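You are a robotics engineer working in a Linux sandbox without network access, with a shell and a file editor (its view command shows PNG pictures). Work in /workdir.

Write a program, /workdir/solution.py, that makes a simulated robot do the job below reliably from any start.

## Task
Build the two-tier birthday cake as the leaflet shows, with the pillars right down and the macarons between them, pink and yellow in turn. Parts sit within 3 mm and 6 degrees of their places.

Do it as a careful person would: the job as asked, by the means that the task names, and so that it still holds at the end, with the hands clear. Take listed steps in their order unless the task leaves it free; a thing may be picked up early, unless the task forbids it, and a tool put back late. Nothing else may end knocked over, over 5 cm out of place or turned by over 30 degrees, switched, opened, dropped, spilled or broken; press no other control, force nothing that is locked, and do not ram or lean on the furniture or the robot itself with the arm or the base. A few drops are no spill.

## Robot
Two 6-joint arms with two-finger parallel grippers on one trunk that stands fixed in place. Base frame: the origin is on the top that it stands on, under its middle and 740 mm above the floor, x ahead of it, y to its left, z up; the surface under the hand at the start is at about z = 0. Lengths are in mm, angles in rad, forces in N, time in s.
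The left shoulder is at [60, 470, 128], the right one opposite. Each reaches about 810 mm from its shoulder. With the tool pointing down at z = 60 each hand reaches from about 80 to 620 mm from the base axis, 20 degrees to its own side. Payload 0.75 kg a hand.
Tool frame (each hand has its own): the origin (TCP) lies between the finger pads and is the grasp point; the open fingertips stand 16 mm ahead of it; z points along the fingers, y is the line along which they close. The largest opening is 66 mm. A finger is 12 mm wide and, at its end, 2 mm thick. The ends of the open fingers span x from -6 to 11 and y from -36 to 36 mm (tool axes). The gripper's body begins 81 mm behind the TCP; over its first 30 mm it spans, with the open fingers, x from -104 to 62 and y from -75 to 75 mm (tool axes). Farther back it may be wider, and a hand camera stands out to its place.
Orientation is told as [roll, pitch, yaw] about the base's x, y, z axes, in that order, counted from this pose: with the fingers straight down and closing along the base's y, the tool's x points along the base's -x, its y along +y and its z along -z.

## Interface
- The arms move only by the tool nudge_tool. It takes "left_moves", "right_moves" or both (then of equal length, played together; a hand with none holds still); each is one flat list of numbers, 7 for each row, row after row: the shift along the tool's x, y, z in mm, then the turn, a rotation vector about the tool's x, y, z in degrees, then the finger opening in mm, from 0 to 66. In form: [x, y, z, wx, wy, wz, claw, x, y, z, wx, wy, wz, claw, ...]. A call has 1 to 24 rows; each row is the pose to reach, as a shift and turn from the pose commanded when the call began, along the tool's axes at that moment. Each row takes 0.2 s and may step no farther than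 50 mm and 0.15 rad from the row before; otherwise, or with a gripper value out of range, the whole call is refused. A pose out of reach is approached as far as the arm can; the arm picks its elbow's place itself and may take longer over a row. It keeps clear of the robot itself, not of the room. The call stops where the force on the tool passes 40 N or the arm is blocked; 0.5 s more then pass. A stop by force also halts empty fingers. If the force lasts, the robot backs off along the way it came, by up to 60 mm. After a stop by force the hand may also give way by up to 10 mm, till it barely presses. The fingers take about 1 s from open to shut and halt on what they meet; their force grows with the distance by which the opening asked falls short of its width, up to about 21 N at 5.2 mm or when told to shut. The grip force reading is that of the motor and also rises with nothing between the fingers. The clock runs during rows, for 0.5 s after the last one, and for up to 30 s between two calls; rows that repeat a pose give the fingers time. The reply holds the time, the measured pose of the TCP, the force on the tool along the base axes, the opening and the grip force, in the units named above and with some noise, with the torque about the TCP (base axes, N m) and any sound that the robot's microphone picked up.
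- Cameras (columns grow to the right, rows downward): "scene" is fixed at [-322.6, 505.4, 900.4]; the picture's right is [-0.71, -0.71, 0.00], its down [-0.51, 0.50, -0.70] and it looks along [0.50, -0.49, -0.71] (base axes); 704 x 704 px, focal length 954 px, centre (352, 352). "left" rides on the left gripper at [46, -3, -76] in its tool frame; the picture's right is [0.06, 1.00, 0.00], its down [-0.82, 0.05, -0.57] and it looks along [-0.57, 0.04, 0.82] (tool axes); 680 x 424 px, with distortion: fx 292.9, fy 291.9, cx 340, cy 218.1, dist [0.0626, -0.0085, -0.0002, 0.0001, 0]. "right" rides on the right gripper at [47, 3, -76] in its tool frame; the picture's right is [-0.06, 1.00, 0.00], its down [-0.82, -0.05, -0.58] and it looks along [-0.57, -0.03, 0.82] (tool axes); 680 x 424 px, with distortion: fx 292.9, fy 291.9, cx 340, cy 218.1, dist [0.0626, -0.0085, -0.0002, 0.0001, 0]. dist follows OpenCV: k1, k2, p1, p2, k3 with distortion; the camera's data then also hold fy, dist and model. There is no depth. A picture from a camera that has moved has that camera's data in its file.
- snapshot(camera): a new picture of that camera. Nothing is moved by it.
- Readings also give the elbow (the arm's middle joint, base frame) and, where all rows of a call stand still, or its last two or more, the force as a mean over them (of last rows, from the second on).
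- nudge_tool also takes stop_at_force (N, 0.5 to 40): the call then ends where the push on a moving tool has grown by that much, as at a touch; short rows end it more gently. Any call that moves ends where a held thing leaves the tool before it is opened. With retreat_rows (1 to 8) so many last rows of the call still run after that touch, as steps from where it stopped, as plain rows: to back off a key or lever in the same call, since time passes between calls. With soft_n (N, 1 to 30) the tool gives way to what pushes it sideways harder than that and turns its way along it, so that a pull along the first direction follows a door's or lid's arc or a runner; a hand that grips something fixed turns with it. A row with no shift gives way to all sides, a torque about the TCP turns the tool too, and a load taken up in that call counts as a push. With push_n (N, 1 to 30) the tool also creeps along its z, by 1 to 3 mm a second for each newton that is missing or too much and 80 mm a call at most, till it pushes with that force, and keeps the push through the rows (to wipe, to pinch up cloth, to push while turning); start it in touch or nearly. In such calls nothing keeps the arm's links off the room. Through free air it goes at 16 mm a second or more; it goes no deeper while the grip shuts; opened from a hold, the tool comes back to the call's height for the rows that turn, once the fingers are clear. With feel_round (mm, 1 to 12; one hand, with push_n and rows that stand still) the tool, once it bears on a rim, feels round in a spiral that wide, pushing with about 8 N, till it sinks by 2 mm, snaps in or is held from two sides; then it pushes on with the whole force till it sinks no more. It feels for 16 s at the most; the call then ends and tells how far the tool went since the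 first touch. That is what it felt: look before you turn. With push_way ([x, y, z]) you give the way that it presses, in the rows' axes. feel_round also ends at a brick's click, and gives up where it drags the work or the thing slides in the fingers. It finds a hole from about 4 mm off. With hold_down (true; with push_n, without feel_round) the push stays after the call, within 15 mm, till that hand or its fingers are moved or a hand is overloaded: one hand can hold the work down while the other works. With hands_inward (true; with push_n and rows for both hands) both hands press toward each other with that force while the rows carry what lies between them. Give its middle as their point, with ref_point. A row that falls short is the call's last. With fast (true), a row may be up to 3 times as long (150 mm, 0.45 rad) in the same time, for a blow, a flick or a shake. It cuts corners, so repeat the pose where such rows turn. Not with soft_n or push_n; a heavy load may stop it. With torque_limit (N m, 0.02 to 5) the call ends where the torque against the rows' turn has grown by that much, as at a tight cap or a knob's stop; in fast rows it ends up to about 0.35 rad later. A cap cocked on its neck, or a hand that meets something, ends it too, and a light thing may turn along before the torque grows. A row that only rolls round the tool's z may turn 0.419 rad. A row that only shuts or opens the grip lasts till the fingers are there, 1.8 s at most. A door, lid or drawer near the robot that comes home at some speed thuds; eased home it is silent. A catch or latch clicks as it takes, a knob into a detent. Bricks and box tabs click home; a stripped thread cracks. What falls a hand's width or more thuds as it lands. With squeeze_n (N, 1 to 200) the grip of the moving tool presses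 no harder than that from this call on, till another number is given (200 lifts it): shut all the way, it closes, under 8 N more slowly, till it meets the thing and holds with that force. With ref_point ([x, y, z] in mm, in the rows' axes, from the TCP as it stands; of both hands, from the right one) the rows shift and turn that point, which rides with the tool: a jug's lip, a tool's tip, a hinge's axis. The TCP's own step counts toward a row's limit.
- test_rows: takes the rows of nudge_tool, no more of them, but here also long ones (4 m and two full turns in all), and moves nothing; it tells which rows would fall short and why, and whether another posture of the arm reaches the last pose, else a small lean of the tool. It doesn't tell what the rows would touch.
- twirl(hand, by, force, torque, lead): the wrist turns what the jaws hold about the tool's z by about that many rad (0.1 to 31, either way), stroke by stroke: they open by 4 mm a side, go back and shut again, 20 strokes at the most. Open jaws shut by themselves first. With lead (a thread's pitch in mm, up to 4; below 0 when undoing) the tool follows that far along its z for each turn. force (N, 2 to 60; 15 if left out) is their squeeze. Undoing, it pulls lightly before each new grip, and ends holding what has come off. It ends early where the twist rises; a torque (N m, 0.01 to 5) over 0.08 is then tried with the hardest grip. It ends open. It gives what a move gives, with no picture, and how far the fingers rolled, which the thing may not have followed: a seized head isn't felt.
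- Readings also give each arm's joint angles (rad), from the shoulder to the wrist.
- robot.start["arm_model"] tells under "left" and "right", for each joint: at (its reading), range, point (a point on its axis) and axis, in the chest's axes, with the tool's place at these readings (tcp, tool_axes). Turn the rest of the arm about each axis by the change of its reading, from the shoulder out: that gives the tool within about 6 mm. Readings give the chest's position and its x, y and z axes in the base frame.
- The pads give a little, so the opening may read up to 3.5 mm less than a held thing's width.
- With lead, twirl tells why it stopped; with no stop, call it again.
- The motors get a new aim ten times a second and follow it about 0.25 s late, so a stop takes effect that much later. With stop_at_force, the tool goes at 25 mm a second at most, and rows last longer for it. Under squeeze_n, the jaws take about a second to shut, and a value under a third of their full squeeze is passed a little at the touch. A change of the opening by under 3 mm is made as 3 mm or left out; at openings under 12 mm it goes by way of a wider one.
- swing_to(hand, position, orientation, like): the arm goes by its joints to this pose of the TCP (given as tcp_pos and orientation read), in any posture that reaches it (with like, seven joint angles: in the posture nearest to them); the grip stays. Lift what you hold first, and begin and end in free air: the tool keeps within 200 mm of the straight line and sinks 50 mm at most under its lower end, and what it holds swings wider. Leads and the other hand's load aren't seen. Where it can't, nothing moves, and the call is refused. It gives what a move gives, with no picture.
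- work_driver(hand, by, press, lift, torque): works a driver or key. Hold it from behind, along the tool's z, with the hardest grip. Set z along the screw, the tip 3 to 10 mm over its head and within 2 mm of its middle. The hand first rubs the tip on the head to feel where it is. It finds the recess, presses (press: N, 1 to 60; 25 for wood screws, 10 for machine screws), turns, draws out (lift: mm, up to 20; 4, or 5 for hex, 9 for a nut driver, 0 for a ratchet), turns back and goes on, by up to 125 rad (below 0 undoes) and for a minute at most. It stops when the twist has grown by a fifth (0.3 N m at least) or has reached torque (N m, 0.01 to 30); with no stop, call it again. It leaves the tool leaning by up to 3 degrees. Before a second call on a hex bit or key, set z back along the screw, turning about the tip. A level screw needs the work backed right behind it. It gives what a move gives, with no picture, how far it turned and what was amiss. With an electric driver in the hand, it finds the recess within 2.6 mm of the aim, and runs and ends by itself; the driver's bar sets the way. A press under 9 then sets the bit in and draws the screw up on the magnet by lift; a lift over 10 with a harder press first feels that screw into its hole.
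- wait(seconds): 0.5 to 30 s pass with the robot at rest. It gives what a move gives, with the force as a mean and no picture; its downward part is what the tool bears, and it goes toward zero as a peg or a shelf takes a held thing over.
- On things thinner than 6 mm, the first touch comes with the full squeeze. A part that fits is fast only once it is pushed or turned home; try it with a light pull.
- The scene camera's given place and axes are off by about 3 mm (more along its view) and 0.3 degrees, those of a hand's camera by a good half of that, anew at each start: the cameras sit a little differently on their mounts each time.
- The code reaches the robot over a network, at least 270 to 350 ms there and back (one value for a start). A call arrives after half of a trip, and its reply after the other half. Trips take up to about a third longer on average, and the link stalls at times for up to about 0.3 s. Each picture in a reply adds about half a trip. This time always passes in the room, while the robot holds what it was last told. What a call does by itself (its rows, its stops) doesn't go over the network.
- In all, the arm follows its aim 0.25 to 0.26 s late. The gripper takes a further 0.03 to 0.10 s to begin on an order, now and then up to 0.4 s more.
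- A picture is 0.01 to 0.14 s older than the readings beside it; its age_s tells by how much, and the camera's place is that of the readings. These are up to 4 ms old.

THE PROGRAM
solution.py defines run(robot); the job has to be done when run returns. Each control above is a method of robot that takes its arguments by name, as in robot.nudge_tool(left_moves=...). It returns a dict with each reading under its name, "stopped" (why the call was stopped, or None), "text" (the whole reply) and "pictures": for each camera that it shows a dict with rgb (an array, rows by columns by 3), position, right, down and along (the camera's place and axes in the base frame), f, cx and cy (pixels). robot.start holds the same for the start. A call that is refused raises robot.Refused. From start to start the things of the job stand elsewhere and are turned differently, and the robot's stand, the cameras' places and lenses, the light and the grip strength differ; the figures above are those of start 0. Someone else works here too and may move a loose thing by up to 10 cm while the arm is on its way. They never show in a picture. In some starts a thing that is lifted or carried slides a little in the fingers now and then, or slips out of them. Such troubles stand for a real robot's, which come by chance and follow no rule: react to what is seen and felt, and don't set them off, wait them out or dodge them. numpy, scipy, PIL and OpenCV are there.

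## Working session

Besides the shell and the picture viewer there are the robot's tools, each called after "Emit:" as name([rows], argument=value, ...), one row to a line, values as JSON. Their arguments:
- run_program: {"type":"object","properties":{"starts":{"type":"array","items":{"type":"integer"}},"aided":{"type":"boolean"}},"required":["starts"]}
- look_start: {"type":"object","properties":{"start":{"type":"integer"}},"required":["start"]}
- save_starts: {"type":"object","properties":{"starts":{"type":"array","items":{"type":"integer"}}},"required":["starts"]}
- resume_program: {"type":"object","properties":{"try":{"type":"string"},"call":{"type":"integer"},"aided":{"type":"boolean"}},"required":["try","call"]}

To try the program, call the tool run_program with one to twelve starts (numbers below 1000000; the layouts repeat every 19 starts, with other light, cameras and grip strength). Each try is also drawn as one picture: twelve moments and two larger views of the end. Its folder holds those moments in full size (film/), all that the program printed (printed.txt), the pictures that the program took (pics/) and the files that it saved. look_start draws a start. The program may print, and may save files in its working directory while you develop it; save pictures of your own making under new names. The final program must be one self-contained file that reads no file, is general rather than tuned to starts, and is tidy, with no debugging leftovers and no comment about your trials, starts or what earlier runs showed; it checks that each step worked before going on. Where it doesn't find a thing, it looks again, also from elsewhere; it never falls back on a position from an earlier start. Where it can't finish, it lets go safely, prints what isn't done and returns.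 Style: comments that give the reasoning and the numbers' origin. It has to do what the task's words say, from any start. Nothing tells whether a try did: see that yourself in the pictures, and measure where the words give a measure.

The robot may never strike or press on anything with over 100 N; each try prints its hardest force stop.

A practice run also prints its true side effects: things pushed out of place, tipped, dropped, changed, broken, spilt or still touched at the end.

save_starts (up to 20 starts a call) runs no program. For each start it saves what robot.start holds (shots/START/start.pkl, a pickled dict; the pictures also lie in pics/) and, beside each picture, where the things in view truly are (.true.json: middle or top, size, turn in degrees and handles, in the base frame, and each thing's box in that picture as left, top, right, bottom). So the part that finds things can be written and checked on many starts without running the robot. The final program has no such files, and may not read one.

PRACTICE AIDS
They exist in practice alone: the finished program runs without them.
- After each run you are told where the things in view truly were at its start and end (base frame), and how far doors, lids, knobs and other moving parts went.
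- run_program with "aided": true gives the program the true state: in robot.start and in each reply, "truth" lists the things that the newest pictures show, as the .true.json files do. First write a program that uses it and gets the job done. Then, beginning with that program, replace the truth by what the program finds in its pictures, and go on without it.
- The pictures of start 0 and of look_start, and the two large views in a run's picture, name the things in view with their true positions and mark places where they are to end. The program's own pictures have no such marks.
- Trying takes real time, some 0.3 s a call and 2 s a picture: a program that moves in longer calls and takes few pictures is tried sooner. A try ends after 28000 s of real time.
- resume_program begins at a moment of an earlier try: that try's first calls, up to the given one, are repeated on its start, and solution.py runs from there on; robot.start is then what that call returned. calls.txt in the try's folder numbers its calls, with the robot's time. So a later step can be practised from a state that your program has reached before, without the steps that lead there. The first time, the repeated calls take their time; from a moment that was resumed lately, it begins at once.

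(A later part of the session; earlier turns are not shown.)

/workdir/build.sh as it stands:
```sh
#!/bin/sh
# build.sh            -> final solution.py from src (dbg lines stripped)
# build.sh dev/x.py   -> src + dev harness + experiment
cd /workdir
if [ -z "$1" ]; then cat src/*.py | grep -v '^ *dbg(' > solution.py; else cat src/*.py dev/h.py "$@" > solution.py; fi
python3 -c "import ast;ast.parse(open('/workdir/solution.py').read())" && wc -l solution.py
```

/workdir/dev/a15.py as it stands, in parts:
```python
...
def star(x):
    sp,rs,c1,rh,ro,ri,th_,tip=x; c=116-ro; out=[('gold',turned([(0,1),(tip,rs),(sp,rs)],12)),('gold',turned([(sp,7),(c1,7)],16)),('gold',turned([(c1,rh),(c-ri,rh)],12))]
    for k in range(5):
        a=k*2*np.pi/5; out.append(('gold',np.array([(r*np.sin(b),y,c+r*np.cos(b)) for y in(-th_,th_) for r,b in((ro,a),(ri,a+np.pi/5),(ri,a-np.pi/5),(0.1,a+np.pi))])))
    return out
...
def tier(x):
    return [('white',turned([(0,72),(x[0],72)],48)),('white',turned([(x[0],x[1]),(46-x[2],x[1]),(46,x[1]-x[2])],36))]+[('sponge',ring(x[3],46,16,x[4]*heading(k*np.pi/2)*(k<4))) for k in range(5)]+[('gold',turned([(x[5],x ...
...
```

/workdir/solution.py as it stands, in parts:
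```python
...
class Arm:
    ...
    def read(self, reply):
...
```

View /workdir/runs/078_start128/film.png

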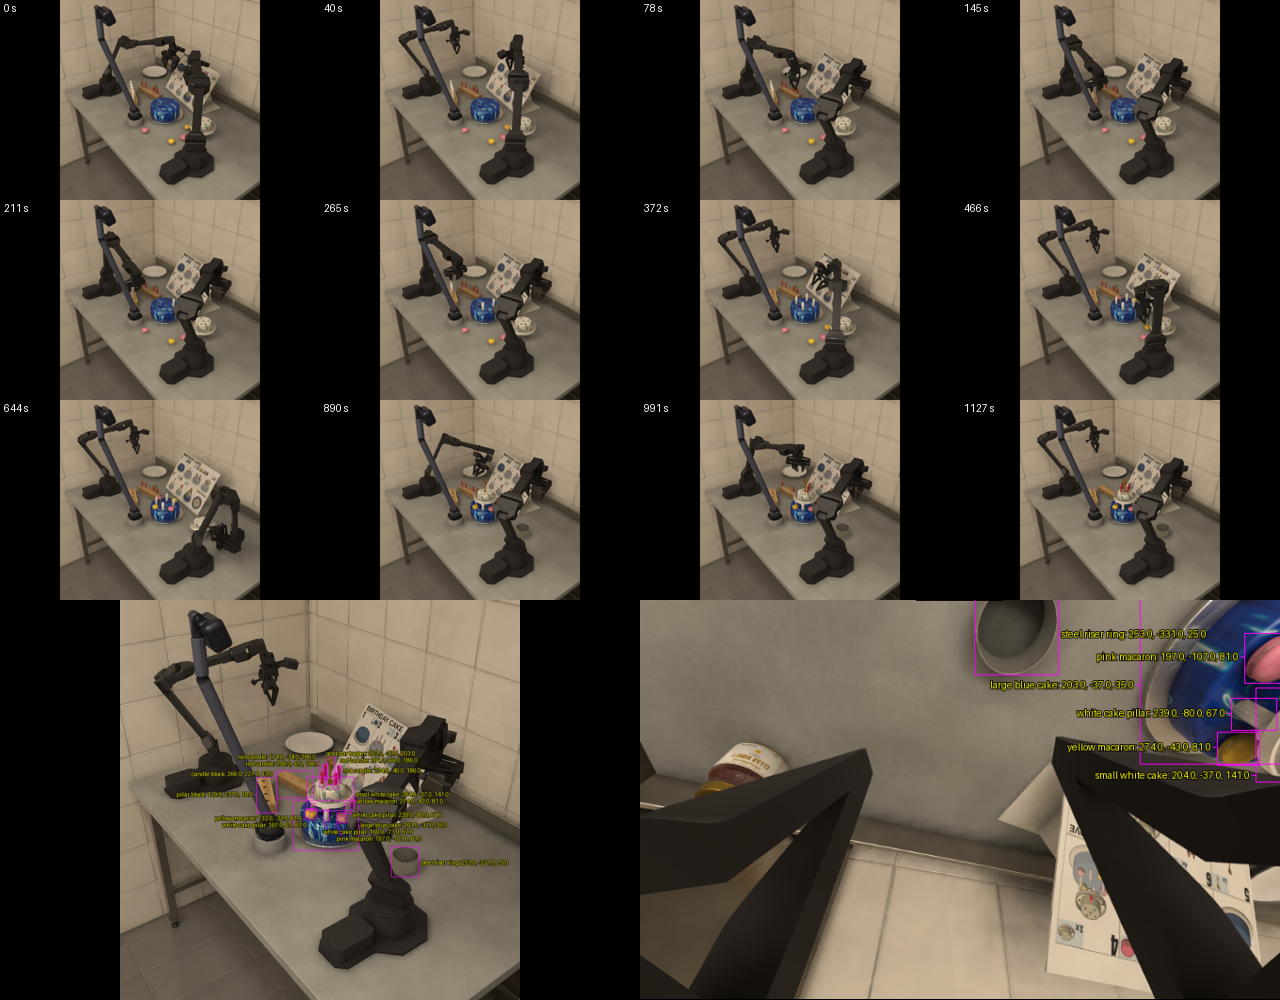

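```bash
cd /workdir && cp solution.py dev/solution_078.py && cat > dev/meas.py <<'EOF'
import numpy as np
def check(name,c,macs,tier,star,cands=(),pills=()):
    x,y,a=c; out=[]
    def err(p,r,off): return min(np.hypot(p[0]-x-r*np.cos(t),p[1]-y-r*np.sin(t)) for t in np.radians(a+off+np.arange(4)*90))
    w=lambda v,m:(v+m/2)%m-m/2
    print(name,'mac',np.round([err(p,72,0) for p in macs],1),'tier %.1f/%d'%(np.hypot(tier[0]-x,tier[1]-y),w(tier[2]-a,90)),'star %.1f/%d'%(np.hypot(star[0]-x,star[1]-y),w(star[2]-a,180)),
      'cand',np.round([err(p,30,0) for p in cands],1),'pil',np.round([err(p,56,45) for p in pills],1))
EOF
python3 - <<'EOF'
exec(open('/workdir/dev/meas.py').read())
check(128,(203,-37,-95),[(132,-32),(197,-107),(274,-43)],(204,-37,-95),(203,-37,84),[(206,-6),(234,-40),(174,-34),(201,-66)],[(167,6),(160,-73),(239,-80)])
check(129,(254,-12,-85),[(260,-85),(182,-19),(248,58)],(254,-12,-85),(254,-12,96),[(251,18),(224,-15),(284,-10),(257,-43)],[(297,-48),(219,-55),(211,24)])
check(130,(239,-4,-99),[(250,67),(309,-14),(229,-74),(168,6)],(239,-3,-98),(239,-4,82),[(268,-8),(235,-33),(243,26),(209,1)],[(272,-49)])
check(131,(311,50,-105),[(329,120),(242,69),(292,-18),(380,32)],(310,49,-105),(309,49,78),[(302,20),(338,42),(281,57),(317,78)],[(338,2),(262,22)])
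check(132,(189,-10,-85),[(196,-82),(117,-16),(183,61),(261,-4)],(190,-11,-85),(189,-11,93),[(187,20),(192,-41),(160,-13),(220,-8)],[(232,-46),(153,-53),(146,26)])
check(133,(265,-46,-90),[(264,27),(264,-118),(194,-46)],(265,-46,-90),(265,-47,91),[(265,-16),(295,-46),(234,-47),(265,-77)],[(304,-86),(225,-86)])
check(134,(299,59,-92),[(295,-12),(228,61)],(299,58,-92),(299,58,89),[(301,89),(269,60),(298,28),(329,57)],[(258,21),(261,100)])
check(135,(292,-92,86),[(220,-86),(286,-163)],(292,-92,-95),(292,-92,86),[(322,-95),(295,-62),(262,-90),(289,-122)],[(250,-129)])
check(136,(328,19,-87),[(324,90),(257,17),(400,23)],(327,19,-87),(327,19,94),[(357,20),(325,49),(297,18),(328,-11)],[(290,-23),(365,60),(286,57)])
check(137,(368,6,-96),[(440,-2),(360,-67),(297,13)],(367,6,-96),(367,7,86),[(397,3),(364,-24),(370,36),(337,9)],[(403,-37),(325,-29),(332,50)])
check(138,(223,12,-90),[(149,12),(223,-60),(295,12)],(223,12,-89),(222,12,91),[(223,-19),(222,42),(192,11),(252,12)],[(183,-28),(262,-28)])
check(139,(364,-35,-86),[(293,-39),(370,-106)],(364,-36,-86),(364,-36,95),[(393,-34),(362,-6),(334,-38),(367,-66)],[(406,-71),(321,2),(327,-77)])
EOF
sed -n 100,560p solution.py
```

```text
128 mac [1.5 1.7 0.8] tier 1.0/0 star 0.0/-1 cand [1.2 1.2 1.  1.1] pil [0.1 0.1 0.1]
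129 mac [1.3 0.8 1.7] tier 0.0/0 star 0.0/1 cand [0.4 0.4 0.6 1.2] pil [0.1 1.  0.1]
130 mac [0.3 1.7 1.7 1.3] tier 1.0/1 star 0.0/1 cand [0.9 0.9 0.8 0.5] pil [0.3]
131 mac [0.8 0.7 1.6 0.8] tier 1.4/0 star 2.2/3 cand [1.6 2.  1.3 2. ] pil [1.1 0.5]
132 mac [0.8 0.4 0.8 0.4] tier 1.4/0 star 1.0/-2 cand [0.6 1.2 1.  1.3] pil [0.1 0.1 0.1]
133 mac [1.4 1.  1. ] tier 0.0/0 star 1.0/1 cand [0.  0.  1.4 1. ] pil [0.7 0.6]
134 mac [1.8 1.1] tier 1.0/0 star 1.0/1 cand [1.  0.1 1.  1. ] pil [0.2 0.2]
135 mac [1.  1.3] tier 0.0/-1 star 0.0/0 cand [0.9 0.9 0.1 0.9] pil [0.4]
136 mac [0.9 2.  0.3] tier 1.0/0 star 1.0/1 cand [1.1 1.4 1.2 1.6] pil [0.7 0.8 0.7]
137 mac [0.6 1.5 0.8] tier 1.0/0 star 1.4/2 cand [0.8 0.9 1.1 1.2] pil [0.6 0.6 0.9]
138 mac [2. 0. 0.] tier 0.0/1 star 1.0/1 cand [1.  1.  1.4 1. ] pil [0.6 0.7]
139 mac [1.3 1.3] tier 1.0/0 star 1.0/1 cand [1.4 0.9 0.9 1.4] pil [0.8 0.8 0.4]
def best(choices):
    """The (score, choice) pair with the highest score."""
    return max([NONE, *choices], key=lambda choice: choice[0])


class Unknown:
    """A few numbers to be estimated: what they are expected to be, how surely, and the best value so far."""

    def __init__(self, expected, spread):
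        self.expected, self.value = np.array(expected, float), np.array(expected, float)
        self.cov = np.diag(np.square(spread, dtype=float))

    @property
    def spread(self):
        return np.sqrt(np.diag(self.cov))


# ------------------------------------------------------------------------------------------------
# The arms
# ------------------------------------------------------------------------------------------------

JOINTS = [0, 1, 3, 4, 5, 6]       # of the seven angles in a reading, the third is no joint
WIDE_OPEN = 66.0
ASTRAY = 40.0                     # mm from where it should have come to; friction makes half of that at full reach
# The elbow is straight at 0.2 rad and the wrist at 0; the last of the reach is kept for sag and corrections.
LEAST_ELBOW, LEAST_WRIST = 0.5, 0.18
FOLDED_ELBOW = 2.0                # only from here on can the hand come near to its own arm

# A joint comes to rest short of its command by its friction, and beyond it by its sag (rad, the
# sag per unit of Arm.load). These are starting values; each arm learns the rest as it moves.
FRICTION = np.array([5.0, 12.0, 8.0, 3.0, 3.0, 5.0]) * 1e-3
SAG = np.array([0.0, 2.8, 3.3, 15.0, 5.0, 0.0]) * 1e-3
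# A joint is left alone where its move would shift the fingers by under about a quarter of a mm.
DEAD_BAND = np.array([0.5, 0.6, 0.8, 1.5, 1.5, 4.0]) * 1e-3

# How far an arm truly is from its readings: six joint offsets (rad, largest at the wrist), the
# give of shoulder, elbow and wrist under their load, the stand of its foot in x and y (mm), and the
# seat of the camera (the given "good half" of 3 mm and 0.3 degrees). The usual values are this
# robot's, as its cameras see it.
USUAL_CALIBRATION = np.r_[np.zeros(7), -0.0013, 0.005, np.zeros(3), -1.0, np.zeros(4)]
CALIBRATION_SPREAD = np.r_[np.radians([0.9, 0.7, 0.8, 2.0, 2.0, 3.0]), 0.001, 0.002, 0.008, 9.0, 3.5,
                           1.5, 1.5, 2.0, np.radians([0.2, 0.2, 0.2])]


class Arm:
    """Kinematics of one arm, what it truly does, and what it was last told."""

    def __init__(self, side, start):
        model = start["arm_model"][side]
        chest = pose(start["chest position"], squared_up(np.transpose(start["chest axes"])))
        self.side = side
        self.points = apply(chest, np.array(model["point"])[JOINTS])
        self.axes = np.array([unit(chest[:3, :3] @ model["axis"][j]) for j in JOINTS])
        self.zero = np.array(model["at"])[JOINTS]
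        self.limits = np.array(model["range"])[JOINTS]
        self.home = chest @ pose(model["tcp"], squared_up(np.transpose(model["tool_axes"])))
        self.shoulder = self.points[1]
        self.wrist = apply(inverse(self.home), self.points[4])
        self.calibration = Unknown(USUAL_CALIBRATION, CALIBRATION_SPREAD)
        self.bias = np.zeros(6)                 # what the last picture showed beyond the calibration
        self.opening = WIDE_OPEN
        self.held = None
        self.hold = None                        # the held part's pose in the tool's frame, and its spread
        self.gain = 1.0                         # what makes the work top grey in its camera
        self.way = np.zeros(6)                  # the way that each joint last moved
        self.learned = np.zeros((2, 6))         # what the friction model misses, down and up
        self.shunned = []                       # the tool's poses at the setbacks of the present step
        self.read(start)
        self.command = self.angles.copy()
        self.mounts = []
        self.note_mount(start["pictures"][side])

    def read(self, reply):
        side = self.side
        axes = Rotation.from_euler("xyz", reply[side + "_orientation"]).as_matrix() @ FINGERS_DOWN
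        self.read_pose = pose(reply[side + "_tcp_pos"], axes)
        # The tool's pose has more digits than the joint angles, so these are taken from it.
        self.angles = self.solve(self.read_pose, np.array(reply[side + "_joint angles"])[JOINTS], self.chain)
        self.squeeze = reply[side + "_gripper_force"]
        # Around a held thing the pads give, and the fingers stand wider than they read.
        self.gap = max(reply[side + "_opening"], self.held.shape.width + 1 if self.held else 0)
        self.read_gap = reply[side + "_opening"]

    def note_mount(self, picture):
        """The camera's given place on the hand, as the median over the pictures so far."""
        self.mounts.append(six_of(inverse(self.read_pose) @ given_pose(picture)))
        self.mount = small(np.median(self.mounts, axis=0))

    def chain(self, angles):
        """The tool's pose, and a point and the axis of each joint."""
        axes, shift = np.eye(3), np.zeros(3)
        points, lines = np.empty((6, 3)), np.empty((6, 3))
        for j in range(6):
            points[j], lines[j] = axes @ self.points[j] + shift, axes @ self.axes[j]
            step = turn(lines[j] * (angles[j] - self.zero[j]))
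            axes, shift = step @ axes, step @ (shift - points[j]) + points[j]
        return pose(shift, axes) @ self.home, points, lines

    def load(self, angles):
        """Gravity's torque on each joint, about in N m, from rough masses of arm and hand."""
        tool, points, lines = self.chain(angles)
        torque = np.zeros(6)
        for middle, mass, last in (((points[1] + points[2]) / 2, 0.8, 2), ((points[2] + points[4]) / 2, 0.7, 3),
                                   (apply(tool, [0, 0, -120]), 0.8, 6)):
            arms = middle - points[:last]
            torque[:last] += mass * (lines[:last, 1] * arms[:, 0] - lines[:last, 0] * arms[:, 1]) / 100
        return torque

    def offsets(self, angles):
        value = self.calibration.value
        return value[:6] + np.array([0, value[6], value[7], value[8], value[8], 0]) * self.load(angles)

    @property
    def stand(self):
        return np.r_[self.calibration.value[9:11], 0]

    def calibrated(self, angles):
        tool, points, lines = self.chain(angles + self.offsets(angles))
        return shifted(tool, self.stand), points + self.stand, lines

    def truly(self, angles):
        tool, points, lines = self.calibrated(angles)
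        return tool @ small(self.bias), points, lines

    @property
    def tool(self):
        """Where the tool truly is."""
        return self.truly(self.angles)[0]

    @property
    def keeps_level(self):
        """The top tier only hangs in the fingers; an arm that has it must not swing about."""
        return self.held is not None and self.held.shape is TIER

    def frame(self, views=()):
        """The tool's pose as the arm's own view among these has it."""
        own = [view for view in views if view.arm is self]
        return own[0].tool if own else self.tool

    @property
    def camera(self):
        """The camera's true pose in the tool's frame."""
        return self.mount @ small(self.calibration.value[11:])

    def solve(self, goal, seed, model=None):
        """Joint angles near the seed that bring the tool to the goal, or as near as they can."""
        angles = np.array(seed, float)
        weight = np.array([1, 1, 1, 200, 200, 200.0])
        for _ in range(30):
            tool, points, lines = (model or self.truly)(angles)
            miss = np.r_[goal[:3, 3] - tool[:3, 3], turn_of(goal[:3, :3] @ tool[:3, :3].T)] * weight
            if length(miss) < 0.02:
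                break
            slope = np.vstack([np.cross(lines, tool[:3, 3] - points).T, lines.T]) * weight[:, None]
            step = np.linalg.solve(slope.T @ slope + np.eye(6), slope.T @ miss)
            angles = np.clip(angles + step * min(1, 0.4 / np.abs(step).max()), *self.limits.T)
        return angles

    def posture(self, goal):
        """The joint angles, elbow up, for a pose of the tool, in closed form; None where the arm is not at ease."""
        wrist = apply(goal, self.wrist) - self.shoulder - self.stand
        upper, fore = self.points[2] - self.shoulder, self.points[4] - self.points[2]
        if not 150 < length(wrist) < length(upper) + length(fore) or length(wrist[:2]) < 70:
            return None
        bend = np.arccos((wrist @ wrist - upper @ upper - fore @ fore) / (2 * length(upper) * length(fore)))
        steps = np.zeros(6)
        steps[0] = angle_about(self.axes[0], upper + fore, wrist)
        steps[2] = bend - angle_about(self.axes[2], upper, fore)
        swing, elbow = turn(self.axes[0] * steps[0]), turn(self.axes[2] * steps[2])
        steps[1] = angle_about(self.axes[1], upper + elbow @ fore, swing.T @ wrist)
        rest = (swing @ turn(self.axes[1] * steps[1]) @ elbow).T @ goal[:3, :3] @ self.home[:3, :3].T
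        steps[4] = np.arccos(np.clip(self.axes[3] @ rest @ self.axes[5], -1, 1)) - self.zero[4]
        pitch = turn(self.axes[4] * steps[4])
        steps[3] = angle_about(self.axes[3], pitch @ self.axes[5], rest @ self.axes[5])
        rest = (turn(self.axes[3] * steps[3]) @ pitch).T @ rest
        steps[5] = angle_about(self.axes[5], self.axes[4], rest @ self.axes[4])
        angles = wrap(self.zero + steps)
        angles -= self.offsets(angles)
        return angles if self.at_ease(angles) else None

    def at_ease(self, angles, margin=0.12):
        """Clear of the joints' ends, and of a straight elbow or wrist, where joints swing wildly."""
        inside = (angles > self.limits[:, 0] + margin) & (angles < self.limits[:, 1] - margin)
        return inside.all() and angles[2] > LEAST_ELBOW + margin and angles[4] > LEAST_WRIST + margin

    def own_gap(self, angles):
        """The hand's way to where the robot may halt it before its own foot and upper arm; sizes from test_rows."""
        if angles[2] < FOLDED_ELBOW:
            return np.inf
        tool, points, _ = self.chain(angles)
        balls = moved(tool, np.vstack([HAND_BALLS * [1, 1, 1, 1.4], hand_balls(WIDE_OPEN)[::9]]))
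        foot = outside(np.linalg.norm(balls[:, :2] - self.shoulder[:2], axis=1) - 116, balls[:, 2] - 100)
        upper_arm = cdist(balls[:, :3], np.linspace(points[1], points[2], 12)).min(axis=1) - 60
        return (np.minimum(foot, upper_arm) - balls[:, 3]).min()

    def line(self, corners, seed=None):
        """The postures along straight lines through these poses, from the seed's posture on."""
        postures = [self.angles if seed is None else seed]
        start = self.truly(postures[0])[0]
        for end in corners:
            count = int(span(start, end) / 20) + 1
            for k in range(count):
                postures.append(self.solve(between(start, end, (k + 1) / count), postures[-1]))
            start = end
        return postures

    def paced(self, postures, step):
        """Postures along a way, the tool at most `step` mm on from each to the next, easing in and out."""
        fine = np.vstack([postures[0]] + [np.linspace(a, b, int(np.abs(b - a).max() / 0.1) + 2)[1:]
                                          for a, b in zip(postures, postures[1:])])
        tools = [self.chain(angles)[0] for angles in fine]
        legs = np.maximum([span(a, b) for a, b in zip(tools, tools[1:])], 180 * np.abs(np.diff(fine, axis=0)).max(1))
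        marks = np.r_[0, np.cumsum(legs + 1e-6)]
        count = int(np.ceil(marks[-1] / step))
        speeds = np.r_[0.5, np.ones(count - 1), 0.6, 0.25] if count > 1 else np.ones(1 + (marks[-1] > 5))
        ways = np.cumsum(speeds) / speeds.sum() * marks[-1]
        return np.transpose([np.interp(ways, marks, column) for column in fine.T])

    def lead(self, angles, way):
        """How far the command has to be ahead of these angles for a joint that moves this way."""
        learned = np.where(way > 0, self.learned[1], np.where(way < 0, self.learned[0], self.learned.mean(0)))
        return FRICTION * way - SAG * self.load(angles) + learned

    def commands(self, postures):
        """The joint commands under which the arm goes through these postures."""
        aim, way = self.angles.copy(), self.way.copy()
        # A joint that goes on the same way keeps the lead that it has now: if it stuck short of
        # its last aim, it is thereby pushed harder.
        rest = np.clip(self.command - aim - self.lead(aim, way),
                       -0.6 * FRICTION - 0.004 * (way < 0), 0.6 * FRICTION + 0.004 * (way >= 0))
        result = []
        for wanted in postures:
            step = wanted - aim
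            moves = np.abs(step) > DEAD_BAND
            rest = np.where(moves & (np.sign(step) != way), 0.0, rest * np.exp(-np.abs(step) / 0.2))
            way, aim = np.where(moves, np.sign(step), way), np.where(moves, wanted, aim)
            result.append(aim + self.lead(aim, way) + rest)
        return result, way

    def learn(self, before):
        """After a free move: note how much lead the joints that did move have turned out to need."""
        miss = self.command - self.angles - self.lead(self.angles, self.way)
        for j in np.flatnonzero(np.abs(self.angles - before) > 0.006):
            self.learned[int(self.way[j] > 0), j] += 0.3 * np.clip(miss[j], -FRICTION[j], FRICTION[j])


def given_pose(picture):
    return pose(picture["position"], squared_up(np.transpose([picture["right"], picture["down"], picture["along"]])))


def span(start, end):
    """The way between two poses in mm; a turn counts as the arc of a point 280 mm out."""
    return max(length(end[:3, 3] - start[:3, 3]), 280 * length(turn_of(inverse(start) @ end)))


class Body:
    """Both arms: turns true poses into rows, and pictures into views."""

    def __init__(self, robot):
        self.robot = robot
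        self.left, self.right = self.arms = Arm("left", robot.start), Arm("right", robot.start)

    def other(self, arm):
        return self.right if arm is self.left else self.left

    def take(self, reply):
        for arm in self.arms:
            arm.read(reply)
        return reply

    def anchor(self, arm):
        """Rows count from the commanded pose, which no reading tells; a swing to the spot sets it."""
        arm.way = np.zeros(6)
        arm.command = arm.angles + arm.lead(arm.angles, arm.way)
        goal = arm.chain(arm.command)[0]
        orientation = Rotation.from_matrix(goal[:3, :3] @ FINGERS_DOWN).as_euler("xyz")
        try:
            self.take(self.robot.swing_to(hand=arm.side, position=goal[:3, 3].tolist(), orientation=orientation.tolist(),
                                          like=np.insert(arm.angles, 2, 0.0).tolist()))
        except self.robot.Refused:
            # It refuses in touch with things. After a stop there, the robot counts from the measured pose.
            arm.command = arm.angles.copy()

    def play(self, arm, commands, **options):
        """Sends an arm's joint commands as rows. Returns whether they ran to the end."""
        rows = [arm.command]
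        for command in commands:
            # A row may step 50 mm and 0.15 rad at most.
            jump = inverse(arm.chain(rows[-1])[0]) @ arm.chain(command)[0]
            parts = int(max(length(jump[:3, 3]) / 46, length(turn_of(jump)) / 0.138)) + 1
            rows += list(np.linspace(rows[-1], command, parts + 1)[1:])
        for batch in np.array_split(rows[1:], -(-len(rows[1:]) // 24)):
            shifts = [inverse(arm.chain(arm.command)[0]) @ arm.chain(row)[0] for row in batch]
            moves = [float(v) for shift in shifts for v in (*shift[:3, 3], *np.degrees(turn_of(shift)), arm.opening)]
            reply = self.take(self.robot.nudge_tool(**{arm.side + "_moves": moves}, **options))
            arm.command = batch[-1]
            sagged = arm.chain(arm.command - arm.lead(arm.angles, np.zeros(6)))[0]
            if reply["stopped"] or "out of reach" in reply["text"] or span(arm.read_pose, sagged) > ASTRAY:
                self.anchor(arm)
                return False
        return True

    def follow(self, arm, legs, **options):
        """Takes an arm along legs of (postures, mm a row). Returns whether it ran to the end."""
        before = arm.angles
        plan, arm.way = arm.commands(np.vstack([arm.paced(*leg) for leg in legs]))
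        if not self.play(arm, plan, **options):
            return False
        arm.learn(before)
        return True

    def move(self, arm, *corners, step=25.0, **options):
        """Takes the true tool along straight lines through these poses."""
        return self.follow(arm, [(arm.line(corners), step)], **options)

    def settle(self, arm, goal, point=(0, 0, 0), sideways=0.8, upright=2.0, tries=5):
        """Corrects until a point of the tool is this near to its place. Returns what is left."""
        for attempt in range(tries + 1):
            miss = apply(goal, point) - apply(arm.tool, point)
            if attempt == tries or (length(miss[:2]) <= sideways and abs(miss[2]) <= upright):
                return miss
            self.move(arm, goal, step=12.0)

    def grip(self, arm, opening, **options):
        """Works the fingers alone. A limit on their squeeze lasts until another is given."""
        arm.opening = opening
        self.play(arm, [arm.command], **options)

    def look(self, arm, worker=None):
        """A view with the robot masked out. To the working hand, its work is nearer than the other arm."""
        picture = self.robot.snapshot(camera=arm.side)["pictures"][arm.side]
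        arm.note_mount(picture)
        view = View(picture, arm)
        for body in arm_bodies(arm, True) + ([] if arm is worker else arm_bodies(self.other(arm), False)):
            view.cover(body)
        return view


# ------------------------------------------------------------------------------------------------
# Seeing: a thing's outline is drawn into the pictures where it is believed to be, the true edges
# are sought across it, and the beliefs are corrected until both agree.
# ------------------------------------------------------------------------------------------------

# What a calibrated arm's pose may still be off by in one picture (mm, rad).
VIEW_SPREAD = np.r_[0.8, 0.8, 0.8, np.radians([0.15, 0.15, 0.15])]
FATTER = 0.7      # px by which blur and shading may move all of a piece's edges outward or inward
NEAR = 150.0      # mm; from this near, the shapes' own errors of half a mm come to a pixel
SURE = np.r_[0.01, 0.01, 0.01, 1e-4, 1e-4, 1e-4, 1e-4]

# A colour's tint is the log of one channel over another (red, green, blue), and the least it can be.
TINTS = {"blue": (2, 0, 0.15), "pink": (0, 1, 0.08), "red": (0, 1, 0.25), "yellow": (1, 2, 0.13), "gold": (1, 2, 0.13),
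         "wood": (0, 2, 0.12)}


class View:
    """A picture, with the means to go between its pixels and the base frame."""

    def __init__(self, picture, arm):
        self.arm = arm
        self.raw = picture["rgb"]
        self.height, self.width = self.raw.shape[:2]
        self.lens = np.array([[picture["f"], 0, picture["cx"] - 0.5],
                              [0, picture["fy"], picture["cy"] - 0.5], [0, 0, 1]])
        self.distortion = np.array(picture["dist"], float)
        # Its own error starts from the arm's last one, but is expected to be nil; else it would creep.
        self.error = Unknown(np.zeros(6), VIEW_SPREAD)
        self.error.value += arm.bias
        self.blocked = np.zeros(self.raw.shape[:2], np.uint8)
        self.angles = arm.solve(given_pose(picture) @ inverse(arm.mount), arm.angles, arm.chain)
        self.gap = arm.gap
        self.cached = (None, None)
        self.balance(arm.gain)

    def balance(self, gain):
        self.rgb = cv2.GaussianBlur(self.raw.astype(np.float32), (0, 0), 0.6) * np.float32(gain)

    @property
    def tool(self):
        key = self.arm.calibration.value.tobytes()
        if self.cached[0] != key:
            self.cached = (key, self.arm.calibrated(self.angles)[0])
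        return self.cached[1] @ small(self.error.value)

    @property
    def camera(self):
        return self.tool @ self.arm.camera

    def pixels(self, local):
        """Pixels of points in the camera's frame; NaN far outside of its field."""
        flat = local[..., :2] / np.maximum(local[..., 2:], 1e-3)
        square = np.sum(flat ** 2, axis=-1, keepdims=True)
        flat = flat * np.where(square < 4, 1 + self.distortion[0] * square + self.distortion[1] * square ** 2, np.nan)
        return flat * self.lens.diagonal()[:2] + self.lens[:2, 2]

    def project(self, points):
        return self.pixels(apply(inverse(self.camera), points))

    def cover(self, corners):
        """Marks what a convex body with these corners hides, with a rim of 2 px."""
        local = apply(inverse(self.camera), corners)
        if local[:, 2].max() < 3:
            return
        flat = cv2.convexHull((local[:, :2] / np.maximum(local[:, 2:], 3)).astype(np.float32))
        area, part = cv2.intersectConvexConvex(flat, np.float32([[-1.3, -0.9], [1.3, -0.9], [1.3, 0.9], [-1.3, 0.9]]))
        if area > 0:
            border = np.linspace(part[:, 0], np.roll(part[:, 0], -1, axis=0), 8, axis=1).reshape(-1, 2)
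            border = self.pixels(np.c_[border, np.ones(len(border))]).round().astype(np.int32)
            cv2.fillPoly(self.blocked, [border], 1)
            cv2.polylines(self.blocked, [border], True, 1, 4)

    def without(self, things):
        """The same view with these things masked out."""
        view = copy.copy(self)
        view.blocked = self.blocked.copy()
        for thing in things:
            for seat, (half_x, half_y, rounding, half_height) in thing.shape.solids:
                corners = cuboid(half_x, half_y, -half_height, half_height)[:, None] + ring(rounding, 0, 16)
                view.cover(apply(thing.frame() @ seat, corners.reshape(-1, 3)))
        return view

    def shows(self, pixels, margin=3):
        """Which pixels lie in the picture and not behind the robot."""
        pixels = np.nan_to_num(pixels, nan=-99)
        x, y = pixels[..., 0], pixels[..., 1]
        inside = (x >= margin) & (y >= margin) & (x < self.width - 1 - margin) & (y < self.height - 1 - margin)
        rows, columns = np.clip(y, 0, self.height - 1).astype(int), np.clip(x, 0, self.width - 1).astype(int)
        return inside & (self.blocked[rows, columns] == 0)

    def sample(self, pixels, image=None):
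        image = self.rgb if image is None else image
        flat = np.nan_to_num(pixels, nan=-99).astype(np.float32).reshape(-1, 2)
        padded = np.resize(flat, (-(-len(flat) // 512), 512, 2))
        values = cv2.remap(image, padded, None, cv2.INTER_LINEAR, borderMode=cv2.BORDER_REPLICATE)
        return values.reshape(-1, *image.shape[2:])[:len(flat)].reshape(*pixels.shape[:-1], *image.shape[2:])


def ramp(value, low, high):
    return np.clip((value - low) / (high - low), 0, 1)


def likeness(kind, rgb):
    """From 0 to 1: how much colours look like a kind of thing, the work top being grey at 128."""
    red, green, blue = (rgb[..., k] + 6 for k in range(3))
    if kind == "blue":
        return ramp(blue / red, 1.25, 1.7)
    if kind == "sponge":          # the inside of a hole, from tan at its rim to black
        return np.maximum(ramp(red / blue, 1.05, 1.25), ramp(-green, -60, -40) * ramp(-blue / red, -1.3, -1.1))
    if kind == "white":
        return ramp(green, 150, 195) * ramp(-np.abs(np.log(red / blue)), -0.35, -0.22)
    if kind == "red":
        return ramp(red / green, 1.9, 2.6) * ramp(red, 50, 80)
    if kind == "pink":
        return ramp(red / green, 1.2, 1.42) * ramp(blue / green, 0.85, 1.0) * ramp(green, 45, 70)
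    if kind == "yellow":
        return ramp(green / blue, 1.4, 1.9) * ramp(-red / green, -1.65, -1.45) * ramp(green, 45, 80)
    if kind == "gold":
        return ramp(green / blue, 1.25, 1.6) * ramp(red / green, 1.0, 1.1)
    if kind == "wood":
        return ramp(red / blue, 1.25, 1.5) * ramp(-red / green, -1.7, -1.5) * ramp(-green / blue, -2.1, -1.8)
    return ramp(-rgb.max(axis=-1), -85, -60)      # the robot's black
```

```bash
cd /workdir && ./build.sh dev/full.py && cat dev/full.py | head -30; cat dev/verdict.py | head -40
```

```text
2312 solution.py
SETBACKS=4
def run(robot):
    R=Spy(robot); S=Builder(R)
    try: S.build(); S.leave()
    except Exception: dbg(traceback.format_exc()); print(traceback.format_exc()[-500:])
    dbg('END call',R.n,'t',R.t,keep(S))
"""verdict.py RUN : end places from the last truth seen in the records of aided runs"""
import sys
exec(open('/workdir/dev/o.py').read()); quiet()
def last_truth(d):
    out={}
    for f in sorted(glob.glob(d+'/rec*.pkl'))[::-1][:45]:
        T=load(f)[3]
        for k,v in T.items():
            n=COUNT.get(k,1)
            if len(v)==n and k not in out: out[k]=v
        if all(k in out for k in COUNT): break
    return out
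def judge(T):
    c=T['large blue cake'][0]; C=np.array(c['centre'][:2],float)
    P=np.array([p['centre'] for p in T['white cake pillar']],float)
    yaw=np.radians(wrap(c['yaw'],90)); R=about_z(yaw)[:2,:2]
    s=''
    def off(p,O,Rm,targets):
        l=Rm.T@(np.array(p[:2])-O); t=min(targets,key=lambda t:length(l-t[:2])); return l-t[:2],t
    s+='pil '+' '.join('%.1f/%d'%(length(off(p,C,R,PILLAR_HOLES)[0]),p[2]-67) for p in P)
    for col in ('pink','yellow'):
        for m in T.get(col+' macaron',[]):
            e,t=off(m['centre'],C,R,ring(72,0,4)); u=unit(t[:2]); s+=' | %s r%+.1f t%+.1f'%(col[0],e@u,e@[-u[1],u[0]])
    t=T['small white cake'][0]; O=np.array(t['centre'][:2],float); s+=' | tier %.1f z%d yaw%d'%(length(O-C),t['centre'][2],wrap(t['yaw']-c['yaw'],90))
    st=T['gold star topper'][0]; s+=' | star %.1f z%d yaw%d tilt%d'%(length(st['centre'][:2]-O),st['centre'][2],wrap(st['yaw']-c['yaw'],90),st['tilt'])
    s+=' | can '+' '.join('%.1f/%d/%d'%(length(off(p['centre'],O,R,CANDLE_HOLES)[0]),p['centre'][2],p['tilt']) for p in T.get('red candle',[]))
    return s
if __name__=='__main__':
    for d in sorted(glob.glob('/workdir/runs/%s_*'%sys.argv[1])):
        try: print(d[-7:],open(d+'/printed.txt').read().strip().split('\n')[-1][:8],judge(last_truth(d)))
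        except Exception as e: print(d[-7:],'-',repr(e))
```

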